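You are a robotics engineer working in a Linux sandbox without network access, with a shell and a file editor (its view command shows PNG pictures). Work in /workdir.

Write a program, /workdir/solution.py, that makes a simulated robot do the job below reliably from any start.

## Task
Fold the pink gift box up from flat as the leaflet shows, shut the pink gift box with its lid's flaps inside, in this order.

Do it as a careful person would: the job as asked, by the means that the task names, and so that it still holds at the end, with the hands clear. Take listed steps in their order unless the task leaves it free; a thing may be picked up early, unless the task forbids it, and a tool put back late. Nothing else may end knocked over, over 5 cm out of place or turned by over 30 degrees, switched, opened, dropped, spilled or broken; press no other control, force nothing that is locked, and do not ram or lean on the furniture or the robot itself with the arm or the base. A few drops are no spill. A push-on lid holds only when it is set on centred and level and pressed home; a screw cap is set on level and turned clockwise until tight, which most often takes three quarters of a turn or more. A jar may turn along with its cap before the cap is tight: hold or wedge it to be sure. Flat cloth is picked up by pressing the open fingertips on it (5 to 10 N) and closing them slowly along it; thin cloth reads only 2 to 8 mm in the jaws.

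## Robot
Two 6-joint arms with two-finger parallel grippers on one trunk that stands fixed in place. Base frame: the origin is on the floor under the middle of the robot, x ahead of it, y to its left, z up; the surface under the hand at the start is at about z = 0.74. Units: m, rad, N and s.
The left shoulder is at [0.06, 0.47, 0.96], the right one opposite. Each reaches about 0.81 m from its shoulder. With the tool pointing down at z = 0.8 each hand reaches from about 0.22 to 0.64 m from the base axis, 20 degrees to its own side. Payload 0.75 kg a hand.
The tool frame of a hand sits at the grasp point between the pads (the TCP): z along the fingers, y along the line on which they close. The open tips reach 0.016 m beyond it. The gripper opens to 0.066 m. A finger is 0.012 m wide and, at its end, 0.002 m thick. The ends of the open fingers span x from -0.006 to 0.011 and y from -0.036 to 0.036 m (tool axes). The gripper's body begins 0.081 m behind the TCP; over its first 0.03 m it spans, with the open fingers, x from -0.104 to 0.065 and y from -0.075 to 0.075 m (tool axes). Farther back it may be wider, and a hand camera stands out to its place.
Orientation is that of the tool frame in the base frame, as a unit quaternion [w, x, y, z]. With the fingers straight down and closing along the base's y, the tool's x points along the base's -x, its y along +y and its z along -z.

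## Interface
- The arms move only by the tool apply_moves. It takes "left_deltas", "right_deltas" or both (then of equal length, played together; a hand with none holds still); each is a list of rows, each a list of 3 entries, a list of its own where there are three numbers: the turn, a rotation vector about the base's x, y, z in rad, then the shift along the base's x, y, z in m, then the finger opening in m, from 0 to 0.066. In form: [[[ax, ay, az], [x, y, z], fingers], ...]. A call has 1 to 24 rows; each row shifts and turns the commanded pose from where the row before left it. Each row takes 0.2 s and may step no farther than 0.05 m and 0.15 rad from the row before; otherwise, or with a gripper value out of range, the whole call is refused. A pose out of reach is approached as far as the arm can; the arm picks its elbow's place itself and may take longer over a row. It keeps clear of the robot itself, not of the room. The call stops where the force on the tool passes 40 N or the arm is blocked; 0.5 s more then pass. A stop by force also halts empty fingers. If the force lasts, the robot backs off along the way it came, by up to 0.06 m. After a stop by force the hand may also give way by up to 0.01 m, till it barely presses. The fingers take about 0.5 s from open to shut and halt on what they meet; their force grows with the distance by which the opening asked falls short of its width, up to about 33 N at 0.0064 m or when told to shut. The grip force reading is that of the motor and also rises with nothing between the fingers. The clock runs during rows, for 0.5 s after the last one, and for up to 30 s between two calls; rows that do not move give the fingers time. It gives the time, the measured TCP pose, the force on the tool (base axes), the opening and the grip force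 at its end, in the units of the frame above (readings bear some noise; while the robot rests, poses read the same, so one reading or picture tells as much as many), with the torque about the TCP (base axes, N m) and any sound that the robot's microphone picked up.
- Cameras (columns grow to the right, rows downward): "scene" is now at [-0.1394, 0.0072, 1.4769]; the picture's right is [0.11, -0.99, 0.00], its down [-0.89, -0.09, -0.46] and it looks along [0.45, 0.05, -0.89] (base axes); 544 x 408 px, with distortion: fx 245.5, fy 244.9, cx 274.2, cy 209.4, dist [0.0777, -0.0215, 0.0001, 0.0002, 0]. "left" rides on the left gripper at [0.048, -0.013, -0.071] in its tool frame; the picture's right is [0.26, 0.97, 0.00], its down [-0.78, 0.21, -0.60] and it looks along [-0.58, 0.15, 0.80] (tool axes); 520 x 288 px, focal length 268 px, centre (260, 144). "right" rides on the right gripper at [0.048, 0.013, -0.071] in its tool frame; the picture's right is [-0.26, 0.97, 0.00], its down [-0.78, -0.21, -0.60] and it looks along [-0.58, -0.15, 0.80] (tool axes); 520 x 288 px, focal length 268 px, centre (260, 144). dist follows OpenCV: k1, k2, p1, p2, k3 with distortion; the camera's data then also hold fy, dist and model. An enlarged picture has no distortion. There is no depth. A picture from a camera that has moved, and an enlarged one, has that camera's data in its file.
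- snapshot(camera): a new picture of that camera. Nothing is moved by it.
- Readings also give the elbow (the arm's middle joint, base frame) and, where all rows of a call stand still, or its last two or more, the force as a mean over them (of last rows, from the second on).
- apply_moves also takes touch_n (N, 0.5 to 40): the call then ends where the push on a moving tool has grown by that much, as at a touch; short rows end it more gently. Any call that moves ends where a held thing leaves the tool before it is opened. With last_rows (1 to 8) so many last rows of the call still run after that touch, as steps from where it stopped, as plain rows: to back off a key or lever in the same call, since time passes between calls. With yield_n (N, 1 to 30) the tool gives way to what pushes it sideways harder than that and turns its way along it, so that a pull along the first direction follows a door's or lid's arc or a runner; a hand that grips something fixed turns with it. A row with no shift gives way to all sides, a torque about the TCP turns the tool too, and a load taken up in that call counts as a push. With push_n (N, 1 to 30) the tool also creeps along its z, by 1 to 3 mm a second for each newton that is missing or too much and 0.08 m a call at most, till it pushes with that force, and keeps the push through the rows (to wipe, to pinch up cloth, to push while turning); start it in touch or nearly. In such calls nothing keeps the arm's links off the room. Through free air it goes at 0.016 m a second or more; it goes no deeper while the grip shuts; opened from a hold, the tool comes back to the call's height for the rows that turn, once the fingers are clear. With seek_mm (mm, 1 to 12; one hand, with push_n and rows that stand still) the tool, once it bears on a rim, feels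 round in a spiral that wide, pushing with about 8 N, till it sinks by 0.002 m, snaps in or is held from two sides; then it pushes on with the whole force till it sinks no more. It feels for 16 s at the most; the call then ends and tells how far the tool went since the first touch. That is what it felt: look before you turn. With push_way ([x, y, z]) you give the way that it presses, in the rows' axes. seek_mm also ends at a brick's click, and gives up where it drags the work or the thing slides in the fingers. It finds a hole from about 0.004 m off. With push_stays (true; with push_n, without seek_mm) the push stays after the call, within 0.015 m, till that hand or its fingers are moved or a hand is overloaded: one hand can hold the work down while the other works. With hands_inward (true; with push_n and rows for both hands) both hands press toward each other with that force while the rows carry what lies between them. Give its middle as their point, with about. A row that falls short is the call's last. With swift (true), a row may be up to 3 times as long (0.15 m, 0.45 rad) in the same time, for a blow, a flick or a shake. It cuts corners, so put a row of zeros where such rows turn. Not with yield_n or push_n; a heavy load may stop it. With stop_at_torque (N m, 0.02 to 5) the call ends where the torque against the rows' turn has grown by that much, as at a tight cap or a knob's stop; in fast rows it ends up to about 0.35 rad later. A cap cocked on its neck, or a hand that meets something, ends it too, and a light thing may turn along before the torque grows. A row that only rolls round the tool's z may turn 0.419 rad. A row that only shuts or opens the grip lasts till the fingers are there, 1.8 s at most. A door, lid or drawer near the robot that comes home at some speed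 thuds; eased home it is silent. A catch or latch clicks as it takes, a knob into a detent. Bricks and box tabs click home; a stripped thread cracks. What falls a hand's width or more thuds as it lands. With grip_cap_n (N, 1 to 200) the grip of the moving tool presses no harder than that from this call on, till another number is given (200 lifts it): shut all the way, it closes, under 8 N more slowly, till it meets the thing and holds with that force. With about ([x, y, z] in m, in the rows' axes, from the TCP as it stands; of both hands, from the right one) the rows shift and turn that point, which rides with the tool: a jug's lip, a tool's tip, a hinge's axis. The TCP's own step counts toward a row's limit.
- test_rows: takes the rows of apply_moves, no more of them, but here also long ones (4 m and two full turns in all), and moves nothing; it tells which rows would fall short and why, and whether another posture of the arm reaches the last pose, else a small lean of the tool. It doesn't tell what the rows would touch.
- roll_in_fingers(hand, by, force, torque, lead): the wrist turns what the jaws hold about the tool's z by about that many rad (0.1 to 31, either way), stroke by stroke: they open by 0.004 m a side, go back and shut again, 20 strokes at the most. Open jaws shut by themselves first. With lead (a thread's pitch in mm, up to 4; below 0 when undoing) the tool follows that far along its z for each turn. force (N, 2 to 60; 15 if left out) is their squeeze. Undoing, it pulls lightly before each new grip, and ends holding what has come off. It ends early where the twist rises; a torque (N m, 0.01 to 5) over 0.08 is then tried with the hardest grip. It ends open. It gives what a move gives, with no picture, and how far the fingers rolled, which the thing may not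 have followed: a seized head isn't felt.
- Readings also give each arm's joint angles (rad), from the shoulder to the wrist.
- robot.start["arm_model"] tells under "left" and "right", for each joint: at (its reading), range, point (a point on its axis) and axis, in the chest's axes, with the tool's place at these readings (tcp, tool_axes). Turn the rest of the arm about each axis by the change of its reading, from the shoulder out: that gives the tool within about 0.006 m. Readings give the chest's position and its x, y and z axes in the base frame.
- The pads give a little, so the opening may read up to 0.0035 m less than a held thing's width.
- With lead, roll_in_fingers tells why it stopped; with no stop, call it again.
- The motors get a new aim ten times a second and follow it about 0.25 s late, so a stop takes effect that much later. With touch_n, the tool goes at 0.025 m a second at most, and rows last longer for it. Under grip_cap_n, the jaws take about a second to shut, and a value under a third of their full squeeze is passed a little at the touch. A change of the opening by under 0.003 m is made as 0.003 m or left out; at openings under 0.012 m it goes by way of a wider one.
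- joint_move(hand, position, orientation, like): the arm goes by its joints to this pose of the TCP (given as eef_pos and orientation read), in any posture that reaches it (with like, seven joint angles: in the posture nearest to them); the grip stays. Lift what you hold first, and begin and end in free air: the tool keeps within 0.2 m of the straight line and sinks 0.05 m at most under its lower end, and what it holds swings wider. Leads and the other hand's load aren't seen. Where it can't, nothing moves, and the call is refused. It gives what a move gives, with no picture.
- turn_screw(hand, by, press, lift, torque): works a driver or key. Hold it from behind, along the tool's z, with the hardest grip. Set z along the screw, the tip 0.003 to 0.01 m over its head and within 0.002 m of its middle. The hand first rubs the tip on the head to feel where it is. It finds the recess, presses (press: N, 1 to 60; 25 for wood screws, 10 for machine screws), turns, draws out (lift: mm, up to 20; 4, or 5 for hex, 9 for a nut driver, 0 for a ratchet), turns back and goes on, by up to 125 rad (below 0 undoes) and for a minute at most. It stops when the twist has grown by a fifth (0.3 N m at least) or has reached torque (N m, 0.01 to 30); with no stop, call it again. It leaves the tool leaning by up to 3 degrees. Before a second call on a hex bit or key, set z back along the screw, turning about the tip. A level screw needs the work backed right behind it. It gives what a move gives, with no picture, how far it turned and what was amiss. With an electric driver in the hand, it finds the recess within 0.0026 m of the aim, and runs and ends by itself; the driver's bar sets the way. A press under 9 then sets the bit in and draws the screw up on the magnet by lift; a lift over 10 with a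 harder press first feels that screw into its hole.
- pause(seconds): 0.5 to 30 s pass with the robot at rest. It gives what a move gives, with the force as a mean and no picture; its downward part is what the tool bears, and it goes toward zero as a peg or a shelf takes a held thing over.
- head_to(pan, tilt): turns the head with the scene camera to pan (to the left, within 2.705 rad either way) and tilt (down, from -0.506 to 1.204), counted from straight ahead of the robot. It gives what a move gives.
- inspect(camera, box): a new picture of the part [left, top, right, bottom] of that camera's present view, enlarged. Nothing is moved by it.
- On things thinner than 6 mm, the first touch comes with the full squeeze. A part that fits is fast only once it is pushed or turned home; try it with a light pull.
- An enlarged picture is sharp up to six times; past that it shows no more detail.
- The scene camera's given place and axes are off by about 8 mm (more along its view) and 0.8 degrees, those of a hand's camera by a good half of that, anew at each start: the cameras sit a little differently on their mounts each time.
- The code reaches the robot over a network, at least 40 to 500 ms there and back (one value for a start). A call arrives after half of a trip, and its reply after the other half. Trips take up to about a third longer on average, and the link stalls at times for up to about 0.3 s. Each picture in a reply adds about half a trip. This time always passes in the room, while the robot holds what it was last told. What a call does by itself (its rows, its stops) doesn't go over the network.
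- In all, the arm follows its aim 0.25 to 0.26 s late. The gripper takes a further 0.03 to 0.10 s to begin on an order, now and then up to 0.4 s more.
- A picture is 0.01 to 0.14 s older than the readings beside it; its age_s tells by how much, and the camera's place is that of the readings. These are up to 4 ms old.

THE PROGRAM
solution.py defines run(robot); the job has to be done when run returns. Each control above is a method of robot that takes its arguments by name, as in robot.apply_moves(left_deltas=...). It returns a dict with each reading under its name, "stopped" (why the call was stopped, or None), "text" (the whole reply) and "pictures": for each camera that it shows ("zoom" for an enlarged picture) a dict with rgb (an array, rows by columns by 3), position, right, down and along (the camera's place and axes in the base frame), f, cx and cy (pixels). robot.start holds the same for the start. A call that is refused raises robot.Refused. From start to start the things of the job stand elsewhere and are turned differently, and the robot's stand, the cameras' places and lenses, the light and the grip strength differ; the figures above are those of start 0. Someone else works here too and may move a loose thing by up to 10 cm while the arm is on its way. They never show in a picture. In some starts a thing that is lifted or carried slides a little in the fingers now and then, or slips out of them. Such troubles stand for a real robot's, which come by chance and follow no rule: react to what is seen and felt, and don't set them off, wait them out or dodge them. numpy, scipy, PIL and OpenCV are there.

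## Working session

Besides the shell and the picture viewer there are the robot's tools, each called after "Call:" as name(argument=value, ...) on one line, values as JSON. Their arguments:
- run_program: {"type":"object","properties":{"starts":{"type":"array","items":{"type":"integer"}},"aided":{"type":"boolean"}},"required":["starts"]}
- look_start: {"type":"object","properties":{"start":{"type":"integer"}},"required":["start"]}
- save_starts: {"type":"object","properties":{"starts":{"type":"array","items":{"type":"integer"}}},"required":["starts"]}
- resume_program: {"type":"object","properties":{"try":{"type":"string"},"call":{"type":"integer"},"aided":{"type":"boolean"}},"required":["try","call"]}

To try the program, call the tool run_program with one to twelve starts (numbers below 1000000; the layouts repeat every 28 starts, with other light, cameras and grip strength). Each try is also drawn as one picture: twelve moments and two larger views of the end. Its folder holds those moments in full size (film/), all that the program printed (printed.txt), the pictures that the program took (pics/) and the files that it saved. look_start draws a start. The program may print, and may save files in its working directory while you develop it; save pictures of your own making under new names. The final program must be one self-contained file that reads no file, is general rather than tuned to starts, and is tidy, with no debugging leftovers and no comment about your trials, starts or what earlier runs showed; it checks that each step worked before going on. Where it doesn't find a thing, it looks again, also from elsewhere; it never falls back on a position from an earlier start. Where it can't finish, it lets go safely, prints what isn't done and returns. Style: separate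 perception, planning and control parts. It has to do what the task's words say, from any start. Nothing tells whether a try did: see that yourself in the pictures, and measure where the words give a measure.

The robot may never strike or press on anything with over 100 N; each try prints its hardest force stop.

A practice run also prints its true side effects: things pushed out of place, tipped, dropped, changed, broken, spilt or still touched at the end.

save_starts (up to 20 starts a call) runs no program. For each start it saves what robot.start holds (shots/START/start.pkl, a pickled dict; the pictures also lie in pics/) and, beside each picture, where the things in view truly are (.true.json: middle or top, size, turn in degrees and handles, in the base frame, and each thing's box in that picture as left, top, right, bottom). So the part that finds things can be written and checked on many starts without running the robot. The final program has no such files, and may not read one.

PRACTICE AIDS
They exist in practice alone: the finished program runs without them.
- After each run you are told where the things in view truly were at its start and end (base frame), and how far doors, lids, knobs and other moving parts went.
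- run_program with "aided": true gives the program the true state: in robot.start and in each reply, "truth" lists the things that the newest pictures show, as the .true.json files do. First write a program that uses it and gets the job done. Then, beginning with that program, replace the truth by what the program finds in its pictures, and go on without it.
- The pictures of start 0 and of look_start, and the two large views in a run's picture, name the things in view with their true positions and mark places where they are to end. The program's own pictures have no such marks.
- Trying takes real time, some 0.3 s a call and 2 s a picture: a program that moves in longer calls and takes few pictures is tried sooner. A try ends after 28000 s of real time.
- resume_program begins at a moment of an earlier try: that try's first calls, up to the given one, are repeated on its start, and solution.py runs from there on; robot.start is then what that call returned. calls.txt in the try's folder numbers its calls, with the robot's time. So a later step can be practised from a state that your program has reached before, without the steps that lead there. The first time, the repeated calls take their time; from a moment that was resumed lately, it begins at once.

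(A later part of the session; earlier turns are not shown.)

Call:
run_program(starts=[28,73,66,69,34,42,44,33], aided=true)

```text
start 28: the program ran to its end; ended at 1100 s after 550 calls; force stops 1, the hardest at 40 N; side effects: none; picture: runs/091_start28/film.png
truly, at the start (base frame, m): pink gift box middle [0.471, 0.002, 0.741], turned -1.0 degrees; pink gift box left front ear middle [0.356, -0.096, 0.741], turned to -0.0 degrees (shut 90.0, open 0.0); pink gift box inner wall middle [0.468, -0.146, 0.741], turned to 0.0 degrees (shut 90.0, open 0.0); pink gift box wall top middle [0.468, -0.122, 0.741], turned to -0.0 degrees (shut 90.0, open 0.0); pink gift box front wall middle [0.469, -0.097, 0.741], turned to -0.0 degrees (shut 90.0, open 0.0); pink gift box left back ear middle [0.36, 0.102, 0.741], turned to 0.0 degrees (shut 90.0, open 0.0); pink gift box left lid wing middle [0.372, 0.198, 0.741], turned to 0.0 degrees (shut 90.0, open 0.0); pink gift box left side middle [0.358, 0.004, 0.741], turned to 0.0 degrees (shut 90.0, open 0.0); pink gift box lid middle [0.475, 0.193, 0.741], turned to 0.0 degrees (shut 90.0, open 0.0); pink gift box back wall middle [0.473, 0.1, 0.741], turned to -0.0 degrees (shut 90.0, open 0.0); pink gift box right front ear middle [0.582, -0.101, 0.741], turned to -0.0 degrees (shut 90.0, open 0.0); pink gift box lid flap middle [0.477, 0.281, 0.741], turned to 0.0 degrees (shut 90.0, open 0.0); pink gift box right side middle [0.584, -0.001, 0.741], turned to 0.0 degrees (shut 90.0, open 0.0); pink gift box right lid wing middle [0.579, 0.193, 0.741], turned to 0.0 degrees (shut 90.0, open 0.0); pink gift box right back ear middle [0.586, 0.097, 0.741], turned to 0.0 degrees (shut 90.0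, open 0.0); leaflet middle [0.743, -0.09, 0.873], turned -89.0 degrees
truly, at the end (base frame, m): pink gift box middle [0.413, 0.014, 0.741], turned 0.0 degrees; pink gift box wall top middle [0.412, -0.06, 0.784], turned to 91.1 degrees (shut 90.0, open 0.0); pink gift box front wall middle [0.412, -0.063, 0.763], turned to 89.3 degrees (shut 90.0, open 0.0); pink gift box inner wall middle [0.412, -0.056, 0.763], turned to 88.0 degrees (shut 90.0, open 0.0); pink gift box lid flap middle [0.412, -0.052, 0.762], turned to 84.9 degrees (shut 90.0, open 0.0); pink gift box back wall middle [0.413, 0.091, 0.763], turned to 87.6 degrees (shut 90.0, open 0.0); pink gift box left back ear middle [0.346, 0.087, 0.763], turned to 89.8 degrees (shut 90.0, open 0.0); pink gift box lid middle [0.413, 0.021, 0.782], turned to 94.7 degrees (shut 90.0, open 0.0); pink gift box left side middle [0.321, 0.014, 0.763], turned to 89.5 degrees (shut 90.0, open 0.0); pink gift box left lid wing middle [0.328, 0.019, 0.765], turned to 98.9 degrees (shut 90.0, open 0.0); pink gift box right lid wing middle [0.497, 0.018, 0.766], turned to 99.5 degrees (shut 90.0, open 0.0); pink gift box right side middle [0.504, 0.013, 0.763], turned to 89.5 degrees (shut 90.0, open 0.0); blue vent cap middle [0.495, 0.56, 0.748], turned -90.0 degrees; leaflet middle [0.743, -0.09, 0.873], turned -89.0 degrees; refill bottle middle [0.585, 0.56, 0.767], turned -90.0 degrees
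truly, parts that move: pink gift box left front ear turns from 90 (shut) to 0 (open) degrees: -0 at the start, -0.2 to 153.1 on the way, 89.5 at the end; pink gift box inner wall turns from 90 (shut) to 0 (open) degrees: 0 at the start, 0 to 110.2 on the way, 88 at the end; pink gift box wall top turns from 90 (shut) to 0 (open) degrees: -0 at the start, -0.3 to 98.8 on the way, 91.1 at the end; pink gift box front wall turns from 90 (shut) to 0 (open) degrees: -0 at the start, -1.6 to 91.2 on the way, 89.3 at the end; pink gift box left back ear turns from 90 (shut) to 0 (open) degrees: 0 at the start, 0 to 148.9 on the way, 89.8 at the end; pink gift box left lid wing turns from 90 (shut) to 0 (open) degrees: 0 at the start, -1.5 to 172 on the way, 98.9 at the end; pink gift box left side turns from 90 (shut) to 0 (open) degrees: 0 at the start, 0 to 134.1 on the way, 89.5 at the end; pink gift box lid turns from 90 (shut) to 0 (open) degrees: 0 at the start, -1.6 to 94.7 on the way, 94.7 at the end
While rolling the front wall in: a move was stopped in row 9 (left hand): the force on the tool passed its limit at 40 N.

start 73: the program ran to its end; ended at 1104 s after 568 calls; force stops 0; side effects: none; picture: runs/091_start73/film.png
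truly, at the start (base frame, m): pink gift box middle [0.453, 0.046, 0.741], turned -170.0 degrees; pink gift box right back ear middle [0.359, -0.07, 0.741], turned to 0.0 degrees (shut 90.0, open 0.0); pink gift box right lid wing middle [0.386, -0.163, 0.741], turned to 0.0 degrees (shut 90.0, open 0.0); pink gift box right front ear middle [0.324, 0.125, 0.741], turned to 0.0 degrees (shut 90.0, open 0.0); pink gift box right side middle [0.342, 0.026, 0.741], turned to 0.0 degrees (shut 90.0, open 0.0); pink gift box lid middle [0.487, -0.142, 0.741], turned to 0.0 degrees (shut 90.0, open 0.0); pink gift box back wall middle [0.471, -0.05, 0.741], turned to -0.0 degrees (shut 90.0, open 0.0); pink gift box inner wall middle [0.427, 0.192, 0.741], turned to -0.0 degrees (shut 90.0, open 0.0); pink gift box wall top middle [0.431, 0.168, 0.741], turned to -0.0 degrees (shut 90.0, open 0.0); pink gift box front wall middle [0.436, 0.143, 0.741], turned to -0.0 degrees (shut 90.0, open 0.0); pink gift box lid flap middle [0.503, -0.229, 0.741], turned to 0.0 degrees (shut 90.0, open 0.0); pink gift box left lid wing middle [0.589, -0.126, 0.741], turned to 0.0 degrees (shut 90.0, open 0.0); pink gift box left back ear middle [0.581, -0.03, 0.741], turned to 0.0 degrees (shut 90.0, open 0.0); pink gift box left front ear middle [0.546, 0.165, 0.741], turned to -0.0 degrees (shut 90.0, open 0.0); pink gift box left side middle [0.564, 0.066, 0.741], turned to 0.0 degrees (shut 90.0, open 0.0)
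truly, at the end (base frame, m): pink gift box middle [0.414, -0.017, 0.741], turned -180.0 degrees; pink gift box wall top middle [0.414, 0.057, 0.785], turned to 89.1 degrees (shut 90.0, open 0.0); pink gift box front wall middle [0.414, 0.06, 0.763], turned to 89.3 degrees (shut 90.0, open 0.0); pink gift box right front ear middle [0.35, 0.057, 0.763], turned to 89.5 degrees (shut 90.0, open 0.0); pink gift box inner wall middle [0.414, 0.053, 0.763], turned to 90.0 degrees (shut 90.0, open 0.0); pink gift box lid flap middle [0.414, 0.049, 0.764], turned to 85.3 degrees (shut 90.0, open 0.0); pink gift box back wall middle [0.414, -0.094, 0.763], turned to 87.3 degrees (shut 90.0, open 0.0); pink gift box right back ear middle [0.347, -0.09, 0.763], turned to 89.5 degrees (shut 90.0, open 0.0); pink gift box lid middle [0.414, -0.024, 0.783], turned to 94.2 degrees (shut 90.0, open 0.0); pink gift box right side middle [0.322, -0.017, 0.763], turned to 89.4 degrees (shut 90.0, open 0.0); pink gift box right lid wing middle [0.33, -0.021, 0.766], turned to 98.6 degrees (shut 90.0, open 0.0); pink gift box left lid wing middle [0.499, -0.021, 0.766], turned to 98.7 degrees (shut 90.0, open 0.0); pink gift box left side middle [0.506, -0.017, 0.763], turned to 89.4 degrees (shut 90.0, open 0.0); leaflet middle [0.712, 0.114, 0.873], turned -93.0 degrees; blue vent cap middle [0.495, 0.56, 0.748], turned -90.0 degrees; refill bottle middle [0.585, 0.56, 0.767], turned -90.0 degrees
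truly, parts that move: pink gift box right back ear turns from 90 (shut) to 0 (open) degrees: 0 at the start, -0.3 to 149.3 on the way, 89.5 at the end; pink gift box right lid wing turns from 90 (shut) to 0 (open) degrees: 0 at the start, -1.5 to 172 on the way, 98.6 at the end; pink gift box right front ear turns from 90 (shut) to 0 (open) degrees: 0 at the start, -0.3 to 150.7 on the way, 89.5 at the end; pink gift box right side turns from 90 (shut) to 0 (open) degrees: 0 at the start, 0 to 134.4 on the way, 89.4 at the end; pink gift box lid turns from 90 (shut) to 0 (open) degrees: 0 at the start, -1.7 to 94.2 on the way, 94.2 at the end; pink gift box back wall turns from 90 (shut) to 0 (open) degrees: -0 at the start, -1.9 to 90.6 on the way, 87.3 at the end; pink gift box inner wall turns from 90 (shut) to 0 (open) degrees: -0 at the start, -0 to 111.7 on the way, 90 at the end; pink gift box wall top turns from 90 (shut) to 0 (open) degrees: -0 at the start, -0.2 to 98.1 on the way, 89.1 at the end

start 66: the program ran to its end; ended at 1085 s after 582 calls; force stops 0; side effects: none; picture: runs/091_start66/film.png
truly, at the start (base frame, m): pink gift box middle [0.463, -0.047, 0.741], turned 21.0 degrees; pink gift box left front ear middle [0.393, -0.181, 0.741], turned to -0.0 degrees (shut 90.0, open 0.0); pink gift box left side middle [0.357, -0.087, 0.741], turned to 0.0 degrees (shut 90.0, open 0.0); pink gift box left lid wing middle [0.298, 0.098, 0.741], turned to 0.0 degrees (shut 90.0, open 0.0); pink gift box front wall middle [0.498, -0.139, 0.741], turned to -0.0 degrees (shut 90.0, open 0.0); pink gift box wall top middle [0.507, -0.162, 0.741], turned to 0.0 degrees (shut 90.0, open 0.0); pink gift box lid middle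 [0.396, 0.132, 0.741], turned to 0.0 degrees (shut 90.0, open 0.0); pink gift box inner wall middle [0.515, -0.185, 0.741], turned to 0.0 degrees (shut 90.0, open 0.0); pink gift box lid flap middle [0.364, 0.215, 0.741], turned to 0.0 degrees (shut 90.0, open 0.0); pink gift box left back ear middle [0.323, 0.005, 0.741], turned to 0.0 degrees (shut 90.0, open 0.0); pink gift box back wall middle [0.429, 0.045, 0.741], turned to -0.0 degrees (shut 90.0, open 0.0); pink gift box right lid wing middle [0.491, 0.171, 0.741], turned to 0.0 degrees (shut 90.0, open 0.0); pink gift box right front ear middle [0.604, -0.101, 0.741], turned to 0.0 degrees (shut 90.0, open 0.0); pink gift box right back ear middle [0.534, 0.084, 0.741], turned to 0.0 degrees (shut 90.0, open 0.0); pink gift box right side middle [0.569, -0.007, 0.741], turned to 0.0 degrees (shut 90.0, open 0.0); leaflet middle [0.744, 0.035, 0.873], turned -92.0 degrees
truly, at the end (base frame, m): pink gift box middle [0.417, 0.013, 0.741], turned 1.0 degrees; pink gift box wall top middle [0.418, -0.061, 0.784], turned to 91.3 degrees (shut 90.0, open 0.0); pink gift box front wall middle [0.418, -0.064, 0.763], turned to 89.3 degrees (shut 90.0, open 0.0); pink gift box inner wall middle [0.418, -0.057, 0.763], turned to 87.7 degrees (shut 90.0, open 0.0); pink gift box lid flap middle [0.418, -0.053, 0.765], turned to 85.8 degrees (shut 90.0, open 0.0); pink gift box back wall middle [0.416, 0.09, 0.763], turned to 87.2 degrees (shut 90.0, open 0.0); pink gift box left back ear middle [0.349, 0.086, 0.763], turned to 89.3 degrees (shut 90.0, open 0.0); pink gift box lid middle [0.417, 0.02, 0.783], turned to 93.7 degrees (shut 90.0, open 0.0); pink gift box left side middle [0.325, 0.012, 0.763], turned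 to 89.2 degrees (shut 90.0, open 0.0); pink gift box left lid wing middle [0.332, 0.016, 0.767], turned to 98.1 degrees (shut 90.0, open 0.0); pink gift box right lid wing middle [0.501, 0.018, 0.767], turned to 98.5 degrees (shut 90.0, open 0.0); pink gift box right side middle [0.509, 0.013, 0.763], turned to 89.2 degrees (shut 90.0, open 0.0); blue vent cap middle [0.495, 0.56, 0.748], turned -90.0 degrees; refill bottle middle [0.585, 0.56, 0.767], turned -90.0 degrees; leaflet middle [0.744, 0.035, 0.873], turned -92.0 degrees
truly, parts that move: pink gift box left front ear turns from 90 (shut) to 0 (open) degrees: -0 at the start, -0.2 to 152.6 on the way, 89.5 at the end; pink gift box left side turns from 90 (shut) to 0 (open) degrees: 0 at the start, 0 to 133.7 on the way, 89.2 at the end; pink gift box left lid wing turns from 90 (shut) to 0 (open) degrees: 0 at the start, -1.5 to 172 on the way, 98.1 at the end; pink gift box front wall turns from 90 (shut) to 0 (open) degrees: -0 at the start, -2.1 to 91.5 on the way, 89.3 at the end; pink gift box wall top turns from 90 (shut) to 0 (open) degrees: 0 at the start, -0.1 to 98.8 on the way, 91.3 at the end; pink gift box lid turns from 90 (shut) to 0 (open) degrees: 0 at the start, -1.7 to 93.7 on the way, 93.7 at the end; pink gift box inner wall turns from 90 (shut) to 0 (open) degrees: 0 at the start, 0 to 111.1 on the way, 87.7 at the end; pink gift box lid flap turns from 90 (shut) to 0 (open) degrees: 0 at the start, 0 to 118 on the way, 85.8 at the end

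start 69: the program ran to its end; ended at 1188 s after 639 calls; force stops 0; side effects: none; picture: runs/091_start69/film.png
truly, at the start (base frame, m): pink gift box middle [0.454, -0.03, 0.741], turned 18.0 degrees; pink gift box left front ear middle [0.377, -0.16, 0.741], turned to -0.0 degrees (shut 90.0, open 0.0); pink gift box lid middle [0.395, 0.152, 0.741], turned to 0.0 degrees (shut 90.0, open 0.0); pink gift box lid flap middle [0.368, 0.237, 0.741], turned to 0.0 degrees (shut 90.0, open 0.0); pink gift box left lid wing middle [0.296, 0.123, 0.741], turned to 0.0 degrees (shut 90.0, open 0.0); pink gift box left side middle [0.346, -0.065, 0.741], turned to 0.0 degrees (shut 90.0, open 0.0); pink gift box wall top middle [0.491, -0.147, 0.741], turned to 0.0 degrees (shut 90.0, open 0.0); pink gift box inner wall middle [0.499, -0.17, 0.741], turned to 0.0 degrees (shut 90.0, open 0.0); pink gift box right lid wing middle [0.492, 0.187, 0.741], turned to 0.0 degrees (shut 90.0, open 0.0); pink gift box front wall middle [0.484, -0.123, 0.741], turned to -0.0 degrees (shut 90.0, open 0.0); pink gift box back wall middle [0.423, 0.064, 0.741], turned to -0.0 degrees (shut 90.0, open 0.0); pink gift box left back ear middle [0.316, 0.028, 0.741], turned to 0.0 degrees (shut 90.0, open 0.0); pink gift box right back ear middle [0.531, 0.098, 0.741], turned to 0.0 degrees (shut 90.0, open 0.0); pink gift box right front ear middle [0.592, -0.09, 0.741], turned to 0.0 degrees (shut 90.0, open 0.0); pink gift box right side middle [0.561, 0.005, 0.741], turned to 0.0 degrees (shut 90.0, open 0.0); leaflet middle [0.745, 0.05, 0.873], turned -91.0 degrees
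truly, at the end (base frame, m): pink gift box middle [0.416, 0.01, 0.741], turned 1.0 degrees; pink gift box wall top middle [0.417, -0.063, 0.785], turned to 89.3 degrees (shut 90.0, open 0.0); pink gift box front wall middle [0.417, -0.067, 0.763], turned to 89.3 degrees (shut 90.0, open 0.0); pink gift box left front ear middle [0.353, -0.064, 0.763], turned to 89.5 degrees (shut 90.0, open 0.0); pink gift box inner wall middle [0.417, -0.06, 0.763], turned to 89.7 degrees (shut 90.0, open 0.0); pink gift box lid flap middle [0.417, -0.055, 0.764], turned to 85.4 degrees (shut 90.0, open 0.0); pink gift box back wall middle [0.415, 0.088, 0.763], turned to 87.2 degrees (shut 90.0, open 0.0); pink gift box left back ear middle [0.347, 0.082, 0.763], turned to 89.4 degrees (shut 90.0, open 0.0); pink gift box lid middle [0.416, 0.017, 0.783], turned to 94.1 degrees (shut 90.0, open 0.0); pink gift box left side middle [0.324, 0.009, 0.763], turned to 89.3 degrees (shut 90.0, open 0.0); pink gift box left lid wing middle [0.331, 0.013, 0.767], turned to 98.5 degrees (shut 90.0, open 0.0); pink gift box right lid wing middle [0.5, 0.016, 0.767], turned to 98.7 degrees (shut 90.0, open 0.0); pink gift box right side middle [0.508, 0.012, 0.763], turned to 89.3 degrees (shut 90.0, open 0.0); blue vent cap middle [0.495, 0.56, 0.748], turned -90.0 degrees; refill bottle middle [0.585, 0.56, 0.767], turned -90.0 degrees; leaflet middle [0.745, 0.05, 0.873], turned -91.0 degrees
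truly, parts that move: pink gift box left front ear turns from 90 (shut) to 0 (open) degrees: -0 at the start, -0.1 to 153 on the way, 89.5 at the end; pink gift box lid turns from 90 (shut) to 0 (open) degrees: 0 at the start, -1.7 to 94.1 on the way, 94.1 at the end; pink gift box lid flap turns from 90 (shut) to 0 (open) degrees: 0 at the start, 0 to 118.1 on the way, 85.4 at the end; pink gift box left lid wing turns from 90 (shut) to 0 (open) degrees: 0 at the start, -1.5 to 172 on the way, 98.5 at the end; pink gift box left side turns from 90 (shut) to 0 (open) degrees: 0 at the start, 0 to 133.6 on the way, 89.3 at the end; pink gift box wall top turns from 90 (shut) to 0 (open) degrees: 0 at the start, -0.2 to 98.1 on the way, 89.3 at the end; pink gift box inner wall turns from 90 (shut) to 0 (open) degrees: 0 at the start, 0 to 111.5 on the way, 89.7 at the end; pink gift box right lid wing turns from 90 (shut) to 0 (open) degrees: 0 at the start, 0 to 172 on the way, 98.7 at the end
While rolling the front wall in: the front wall does not close.

start 34: the program ran to its end; ended at 1145 s after 549 calls; force stops 0; side effects: none; picture: runs/091_start34/film.png
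truly, at the start (base frame, m): pink gift box middle [0.472, -0.111, 0.741], turned -1.0 degrees; pink gift box left front ear middle [0.357, -0.209, 0.741], turned to -0.0 degrees (shut 90.0, open 0.0); pink gift box left lid wing middle [0.372, 0.085, 0.741], turned to 0.0 degrees (shut 90.0, open 0.0); pink gift box left back ear middle [0.36, -0.011, 0.741], turned to 0.0 degrees (shut 90.0, open 0.0); pink gift box wall top middle [0.469, -0.234, 0.741], turned to -0.0 degrees (shut 90.0, open 0.0); pink gift box front wall middle [0.47, -0.209, 0.741], turned to -0.0 degrees (shut 90.0, open 0.0); pink gift box inner wall middle [0.469, -0.258, 0.741], turned to 0.0 degrees (shut 90.0, open 0.0); pink gift box left side middle [0.358, -0.109, 0.741], turned to 0.0 degrees (shut 90.0, open 0.0); pink gift box lid middle [0.475, 0.08, 0.741], turned to 0.0 degrees (shut 90.0, open 0.0); pink gift box back wall middle [0.473, -0.013, 0.741], turned to -0.0 degrees (shut 90.0, open 0.0); pink gift box right front ear middle [0.583, -0.213, 0.741], turned to -0.0 degrees (shut 90.0, open 0.0); pink gift box lid flap middle [0.477, 0.169, 0.741], turned to 0.0 degrees (shut 90.0, open 0.0); pink gift box right side middle [0.585, -0.113, 0.741], turned to 0.0 degrees (shut 90.0, open 0.0); pink gift box right lid wing middle [0.578, 0.081, 0.741], turned to 0.0 degrees (shut 90.0, open 0.0); pink gift box right back ear middle [0.586, -0.015, 0.741], turned to 0.0 degrees (shut 90.0, open 0.0)
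truly, at the end (base frame, m): pink gift box middle [0.418, 0.006, 0.741], turned -2.0 degrees; pink gift box wall top middle [0.416, -0.068, 0.785], turned to 86.0 degrees (shut 90.0, open 0.0); pink gift box front wall middle [0.416, -0.071, 0.763], turned to 89.3 degrees (shut 90.0, open 0.0); pink gift box inner wall middle [0.416, -0.064, 0.764], turned to 93.1 degrees (shut 90.0, open 0.0); pink gift box lid flap middle [0.416, -0.06, 0.763], turned to 85.3 degrees (shut 90.0, open 0.0); pink gift box left back ear middle [0.353, 0.081, 0.763], turned to 89.4 degrees (shut 90.0, open 0.0); pink gift box back wall middle [0.421, 0.083, 0.763], turned to 87.2 degrees (shut 90.0, open 0.0); pink gift box lid middle [0.418, 0.013, 0.783], turned to 94.3 degrees (shut 90.0, open 0.0); pink gift box left side middle [0.327, 0.008, 0.763], turned to 89.4 degrees (shut 90.0, open 0.0); pink gift box left lid wing middle [0.334, 0.013, 0.766], turned to 99.1 degrees (shut 90.0, open 0.0); pink gift box right lid wing middle [0.503, 0.008, 0.766], turned to 99.0 degrees (shut 90.0, open 0.0); pink gift box right side middle [0.51, 0.003, 0.763], turned to 89.4 degrees (shut 90.0, open 0.0); blue vent cap middle [0.495, 0.56, 0.748], turned -90.0 degrees; leaflet middle [0.727, 0.0, 0.873], turned -90.0 degrees; refill bottle middle [0.585, 0.56, 0.767], turned -90.0 degrees
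truly, parts that move: pink gift box left front ear turns from 90 (shut) to 0 (open) degrees: -0 at the start, -0.2 to 150.2 on the way, 89.5 at the end; pink gift box left lid wing turns from 90 (shut) to 0 (open) degrees: 0 at the start, -1.4 to 172 on the way, 99.1 at the end; pink gift box left back ear turns from 90 (shut) to 0 (open) degrees: 0 at the start, 0 to 149.1 on the way, 89.4 at the end; pink gift box wall top turns from 90 (shut) to 0 (open) degrees: -0 at the start, -0.3 to 86.1 on the way, 86 at the end; pink gift box front wall turns from 90 (shut) to 0 (open) degrees: -0 at the start, -1.6 to 91.5 on the way, 89.3 at the end; pink gift box inner wall turns from 90 (shut) to 0 (open) degrees: 0 at the start, 0 to 110 on the way, 93.1 at the end; pink gift box left side turns from 90 (shut) to 0 (open) degrees: 0 at the start, 0 to 133.8 on the way, 89.4 at the end; pink gift box lid turns from 90 (shut) to 0 (open) degrees: 0 at the start, -1.7 to 94.3 on the way, 94.3 at the end

start 42: the program ran to its end; ended at 1039 s after 568 calls; force stops 0; side effects: none; picture: runs/091_start42/film.png
truly, at the start (base frame, m): pink gift box middle [0.463, -0.054, 0.741], turned 3.0 degrees; pink gift box inner wall middle [0.471, -0.201, 0.741], turned to 0.0 degrees (shut 90.0, open 0.0); pink gift box wall top middle [0.469, -0.177, 0.741], turned to -0.0 degrees (shut 90.0, open 0.0); pink gift box left front ear middle [0.355, -0.16, 0.741], turned to -0.0 degrees (shut 90.0, open 0.0); pink gift box front wall middle [0.468, -0.152, 0.741], turned to -0.0 degrees (shut 90.0, open 0.0); pink gift box left back ear middle [0.344, 0.037, 0.741], turned to 0.0 degrees (shut 90.0, open 0.0); pink gift box left lid wing middle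 [0.349, 0.134, 0.741], turned to 0.0 degrees (shut 90.0, open 0.0); pink gift box right front ear middle [0.581, -0.148, 0.741], turned to -0.0 degrees (shut 90.0, open 0.0); pink gift box left side middle [0.35, -0.06, 0.741], turned to 0.0 degrees (shut 90.0, open 0.0); pink gift box back wall middle [0.457, 0.044, 0.741], turned to -0.0 degrees (shut 90.0, open 0.0); pink gift box lid middle [0.452, 0.137, 0.741], turned to 0.0 degrees (shut 90.0, open 0.0); pink gift box right side middle [0.576, -0.048, 0.741], turned to 0.0 degrees (shut 90.0, open 0.0); pink gift box lid flap middle [0.447, 0.225, 0.741], turned to 0.0 degrees (shut 90.0, open 0.0); pink gift box right lid wing middle [0.555, 0.146, 0.741], turned to 0.0 degrees (shut 90.0, open 0.0); pink gift box right back ear middle [0.57, 0.05, 0.741], turned to 0.0 degrees (shut 90.0, open 0.0)
truly, at the end (base frame, m): pink gift box middle [0.417, 0.007, 0.741], turned 0.0 degrees; pink gift box wall top middle [0.417, -0.066, 0.784], turned to 92.3 degrees (shut 90.0, open 0.0); pink gift box front wall middle [0.417, -0.07, 0.763], turned to 89.3 degrees (shut 90.0, open 0.0); pink gift box inner wall middle [0.417, -0.062, 0.763], turned to 86.7 degrees (shut 90.0, open 0.0); pink gift box lid flap middle [0.417, -0.058, 0.764], turned to 85.4 degrees (shut 90.0, open 0.0); pink gift box back wall middle [0.418, 0.085, 0.763], turned to 87.2 degrees (shut 90.0, open 0.0); pink gift box left back ear middle [0.35, 0.081, 0.763], turned to 89.3 degrees (shut 90.0, open 0.0); pink gift box lid middle [0.417, 0.014, 0.783], turned to 94.1 degrees (shut 90.0, open 0.0); pink gift box left lid wing middle [0.333, 0.013, 0.767], turned to 98.2 degrees (shut 90.0, open 0.0); pink gift box left side middle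 [0.325, 0.008, 0.763], turned to 89.4 degrees (shut 90.0, open 0.0); pink gift box right lid wing middle [0.502, 0.011, 0.767], turned to 98.4 degrees (shut 90.0, open 0.0); pink gift box right side middle [0.509, 0.007, 0.763], turned to 89.4 degrees (shut 90.0, open 0.0); blue vent cap middle [0.495, 0.56, 0.748], turned -90.0 degrees; refill bottle middle [0.585, 0.56, 0.767], turned -90.0 degrees; leaflet middle [0.741, 0.016, 0.873], turned -88.0 degrees
truly, parts that move: pink gift box inner wall turns from 90 (shut) to 0 (open) degrees: 0 at the start, 0 to 111.2 on the way, 86.7 at the end; pink gift box wall top turns from 90 (shut) to 0 (open) degrees: -0 at the start, -0.2 to 98 on the way, 92.3 at the end; pink gift box left front ear turns from 90 (shut) to 0 (open) degrees: -0 at the start, -0.2 to 151.7 on the way, 89.5 at the end; pink gift box front wall turns from 90 (shut) to 0 (open) degrees: -0 at the start, -2.2 to 91.4 on the way, 89.3 at the end; pink gift box left back ear turns from 90 (shut) to 0 (open) degrees: 0 at the start, 0 to 152.8 on the way, 89.3 at the end; pink gift box left lid wing turns from 90 (shut) to 0 (open) degrees: 0 at the start, -1.5 to 172 on the way, 98.2 at the end; pink gift box right front ear turns from 90 (shut) to 0 (open) degrees: -0 at the start, -1 to 150.3 on the way, 89.5 at the end; pink gift box left side turns from 90 (shut) to 0 (open) degrees: 0 at the start, 0 to 134.2 on the way, 89.4 at the end

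start 44: the program ran to its end; ended at 1236 s after 593 calls; force stops 0; side effects: none; picture: runs/091_start44/film.png
truly, at the start (base frame, m): pink gift box middle [0.443, -0.013, 0.741], turned -8.0 degrees; pink gift box left back ear middle [0.345, 0.099, 0.741], turned to 0.0 degrees (shut 90.0, open 0.0); pink gift box left lid wing middle [0.367, 0.193, 0.741], turned to 0.0 degrees (shut 90.0, open 0.0); pink gift box left side middle [0.331, 0.002, 0.741], turned to 0.0 degrees (shut 90.0, open 0.0); pink gift box back wall middle [0.457, 0.084, 0.741], turned to -0.0 degrees (shut 90.0, open 0.0); pink gift box lid middle [0.469, 0.176, 0.741], turned to 0.0 degrees (shut 90.0, open 0.0); pink gift box left front ear middle [0.318, -0.097, 0.741], turned to 0.0 degrees (shut 90.0, open 0.0); pink gift box inner wall middle [0.423, -0.159, 0.741], turned to -0.0 degrees (shut 90.0, open 0.0); pink gift box wall top middle [0.427, -0.135, 0.741], turned to -0.0 degrees (shut 90.0, open 0.0); pink gift box front wall middle [0.43, -0.11, 0.741], turned to -0.0 degrees (shut 90.0, open 0.0); pink gift box lid flap middle [0.481, 0.264, 0.741], turned to 0.0 degrees (shut 90.0, open 0.0); pink gift box right back ear middle [0.568, 0.068, 0.741], turned to 0.0 degrees (shut 90.0, open 0.0); pink gift box right lid wing middle [0.572, 0.165, 0.741], turned to 0.0 degrees (shut 90.0, open 0.0); pink gift box right side middle [0.555, -0.028, 0.741], turned to 0.0 degrees (shut 90.0, open 0.0); pink gift box right front ear middle [0.542, -0.128, 0.741], turned to -0.0 degrees (shut 90.0, open 0.0); leaflet middle [0.732, -0.028, 0.873], turned -92.0 degrees
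truly, at the end (base frame, m): pink gift box middle [0.416, 0.004, 0.741], turned 0.0 degrees; pink gift box wall top middle [0.416, -0.07, 0.784], turned to 93.1 degrees (shut 90.0, open 0.0); pink gift box front wall middle [0.416, -0.073, 0.763], turned to 89.3 degrees (shut 90.0, open 0.0); pink gift box inner wall middle [0.416, -0.066, 0.763], turned to 86.0 degrees (shut 90.0, open 0.0); pink gift box lid flap middle [0.416, -0.061, 0.763], turned to 85.1 degrees (shut 90.0, open 0.0); pink gift box back wall middle [0.416, 0.082, 0.763], turned to 87.2 degrees (shut 90.0, open 0.0); pink gift box left back ear middle [0.349, 0.078, 0.763], turned to 89.3 degrees (shut 90.0, open 0.0); pink gift box lid middle [0.416, 0.011, 0.782], turned to 94.4 degrees (shut 90.0, open 0.0); pink gift box left side middle [0.325, 0.004, 0.763], turned to 89.5 degrees (shut 90.0, open 0.0); pink gift box left lid wing middle [0.332, 0.009, 0.766], turned to 99.0 degrees (shut 90.0, open 0.0); pink gift box right lid wing middle [0.501, 0.009, 0.766], turned to 99.5 degrees (shut 90.0, open 0.0); pink gift box right side middle [0.508, 0.004, 0.763], turned to 89.5 degrees (shut 90.0, open 0.0); blue vent cap middle [0.495, 0.56, 0.748], turned -90.0 degrees; leaflet middle [0.732, -0.028, 0.873], turned -92.0 degrees; refill bottle middle [0.585, 0.56, 0.767], turned -90.0 degrees
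truly, parts that move: pink gift box left back ear turns from 90 (shut) to 0 (open) degrees: 0 at the start, 0 to 152.3 on the way, 89.3 at the end; pink gift box left lid wing turns from 90 (shut) to 0 (open) degrees: 0 at the start, -1.5 to 172 on the way, 99 at the end; pink gift box left side turns from 90 (shut) to 0 (open) degrees: 0 at the start, 0 to 133.5 on the way, 89.5 at the end; pink gift box back wall turns from 90 (shut) to 0 (open) degrees: -0 at the start, -1.6 to 90.6 on the way, 87.2 at the end; pink gift box lid turns from 90 (shut) to 0 (open) degrees: 0 at the start, -1.6 to 94.4 on the way, 94.4 at the end; pink gift box left front ear turns from 90 (shut) to 0 (open) degrees: 0 at the start, -0.1 to 149.5 on the way, 89.5 at the end; pink gift box inner wall turns from 90 (shut) to 0 (open) degrees: -0 at the start, -0 to 111.3 on the way, 86 at the end; pink gift box wall top turns from 90 (shut) to 0 (open) degrees: -0 at the start, -0.3 to 98.8 on the way, 93.1 at the end

start 33: the program ran to its end; ended at 1284 s after 589 calls; force stops 0; side effects: none; picture: runs/091_start33/film.png
truly, at the start (base frame, m): pink gift box middle [0.48, -0.045, 0.741], turned -2.0 degrees; pink gift box inner wall middle [0.474, -0.193, 0.741], turned to 0.0 degrees (shut 90.0, open 0.0); pink gift box left front ear middle [0.363, -0.141, 0.741], turned to -0.0 degrees (shut 90.0, open 0.0); pink gift box wall top middle [0.475, -0.168, 0.741], turned to -0.0 degrees (shut 90.0, open 0.0); pink gift box front wall middle [0.476, -0.143, 0.741], turned to -0.0 degrees (shut 90.0, open 0.0); pink gift box left back ear middle [0.371, 0.057, 0.741], turned to 0.0 degrees (shut 90.0, open 0.0); pink gift box left side middle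 [0.367, -0.041, 0.741], turned to 0.0 degrees (shut 90.0, open 0.0); pink gift box left lid wing middle [0.384, 0.153, 0.741], turned to 0.0 degrees (shut 90.0, open 0.0); pink gift box right front ear middle [0.589, -0.15, 0.741], turned to -0.0 degrees (shut 90.0, open 0.0); pink gift box back wall middle [0.484, 0.053, 0.741], turned to -0.0 degrees (shut 90.0, open 0.0); pink gift box lid middle [0.488, 0.146, 0.741], turned to 0.0 degrees (shut 90.0, open 0.0); pink gift box right side middle [0.593, -0.05, 0.741], turned to 0.0 degrees (shut 90.0, open 0.0); pink gift box lid flap middle [0.491, 0.235, 0.741], turned to 0.0 degrees (shut 90.0, open 0.0); pink gift box right lid wing middle [0.591, 0.145, 0.741], turned to 0.0 degrees (shut 90.0, open 0.0); pink gift box right back ear middle [0.597, 0.048, 0.741], turned to 0.0 degrees (shut 90.0, open 0.0); leaflet middle [0.74, -0.005, 0.873], turned -90.0 degrees
truly, at the end (base frame, m): pink gift box middle [0.418, 0.008, 0.741], turned 0.0 degrees; pink gift box wall top middle [0.418, -0.065, 0.784], turned to 92.7 degrees (shut 90.0, open 0.0); pink gift box front wall middle [0.418, -0.069, 0.763], turned to 89.3 degrees (shut 90.0, open 0.0); pink gift box inner wall middle [0.418, -0.062, 0.763], turned to 86.3 degrees (shut 90.0, open 0.0); pink gift box lid flap middle [0.418, -0.057, 0.763], turned to 85.1 degrees (shut 90.0, open 0.0); pink gift box left back ear middle [0.35, 0.081, 0.763], turned to 89.3 degrees (shut 90.0, open 0.0); pink gift box back wall middle [0.417, 0.086, 0.763], turned to 87.2 degrees (shut 90.0, open 0.0); pink gift box lid middle [0.418, 0.015, 0.782], turned to 94.4 degrees (shut 90.0, open 0.0); pink gift box left side middle [0.326, 0.008, 0.763], turned to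 89.4 degrees (shut 90.0, open 0.0); pink gift box left lid wing middle [0.333, 0.012, 0.766], turned to 99.1 degrees (shut 90.0, open 0.0); pink gift box right lid wing middle [0.502, 0.013, 0.766], turned to 99.2 degrees (shut 90.0, open 0.0); pink gift box right side middle [0.51, 0.009, 0.763], turned to 89.4 degrees (shut 90.0, open 0.0); blue vent cap middle [0.495, 0.56, 0.748], turned -90.0 degrees; refill bottle middle [0.585, 0.56, 0.767], turned -90.0 degrees; leaflet middle [0.74, -0.005, 0.873], turned -90.0 degrees
truly, parts that move: pink gift box inner wall turns from 90 (shut) to 0 (open) degrees: 0 at the start, 0 to 110.4 on the way, 86.3 at the end; pink gift box left front ear turns from 90 (shut) to 0 (open) degrees: -0 at the start, -0 to 151.4 on the way, 89.5 at the end; pink gift box wall top turns from 90 (shut) to 0 (open) degrees: -0 at the start, -0.2 to 97.6 on the way, 92.7 at the end; pink gift box front wall turns from 90 (shut) to 0 (open) degrees: -0 at the start, -1.3 to 91.4 on the way, 89.3 at the end; pink gift box left back ear turns from 90 (shut) to 0 (open) degrees: 0 at the start, 0 to 150.5 on the way, 89.3 at the end; pink gift box left side turns from 90 (shut) to 0 (open) degrees: 0 at the start, 0 to 133.2 on the way, 89.4 at the end; pink gift box left lid wing turns from 90 (shut) to 0 (open) degrees: 0 at the start, -1.4 to 172 on the way, 99.1 at the end; pink gift box right front ear turns from 90 (shut) to 0 (open) degrees: -0 at the start, -1.2 to 148.2 on the way, 89.5 at the end
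```

```bash
cd /workdir && ls src dev && wc -l src/* && cat dev/mk
```

```text
dev:
a_geometry_old.py
akin.py
b
b_vision_old.py
bak
build.py
cal.pkl
dry.py
e1.py
e10.py
e11.py
e12.py
e13.py
e14.py
e15.py
e16.py
e17.py
e18.py
e19.py
e2.py
e20.py
e21.py
e22.py
e23.py
e24.py
e25.py
e26.py
e27.py
e28.py
e29.py
e3.py
e30.py
e4.py
e5.py
e6.py
e7.py
e8.py
e9.py
ed.py
film.py
geo0.py
kin.py
lib0.py
lib1.py
lib2.py
lift.py
mc.py
mk
mock.py
o
p1.py
p2.py
p3.py
plot.py
prim.py
prim_ok.py
q1.py
q2.py
q3.py
rect.py
sheet.py
shove.py
t1.py
t2.py
t3.py
t4.py
t5.py
t6.py
t7.py
t8.py
t9.py
tr.py
v1.py
v2.py
v3.py
v4.py
v5.py
v6.py
v7.py
v8.py
v9.py
vt.py
w.py
w1.py
w2.py
w3.py
wrap.py
x1.py
x_sync.py

src:
a_geometry.py
b_vision.py
c_planning.py
d_control.py
e_job.py
  207 src/a_geometry.py
  388 src/b_vision.py
  263 src/c_planning.py
  202 src/d_control.py
  726 src/e_job.py
 1786 total
#!/usr/bin/env python3
"""mk [final] [until=..] [watch=a,b] [from=RUN:START:CALL,...]"""
import sys,glob,pickle,shutil,time
a=dict(x.split('=') if '=' in x else (x,1) for x in sys.argv[1:]); s=''.join(open(f).read() for f in sorted(glob.glob('/workdir/src/*.py')))
shutil.copytree('/workdir/src',time.strftime('/workdir/dev/bak/%d_%H%M%S'))
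if 'final' not in a:
    S=[]
    for spec in filter(None,a.get('from','').split(',')):
        r,i,n=map(int,spec.split(':')); L=pickle.load(open(f'/workdir/runs/{r:03d}_start{i}/log.pkl','rb')); e=[e for e in L if e['n']==n][0]
        prev=[x['r'] for x in L if x['n']<=n and 'left_eef_pos' in x['r']][-1]
        S.append((n,e['check'],prev,list(map(float,e['pic']['position']))))
    s+=f"\nSTATES={S!r}\nUNTIL={a.get('until')!r}\nWATCH={[w for w in a.get('watch','').split(',') if w]!r}\n"+open('/workdir/dev/wrap.py').read()+(open('/workdir/dev/'+a['x']).read() if 'x' in a else '')
compile(s,'solution.py','exec'); open('/workdir/solution.py','w').write(s)
```

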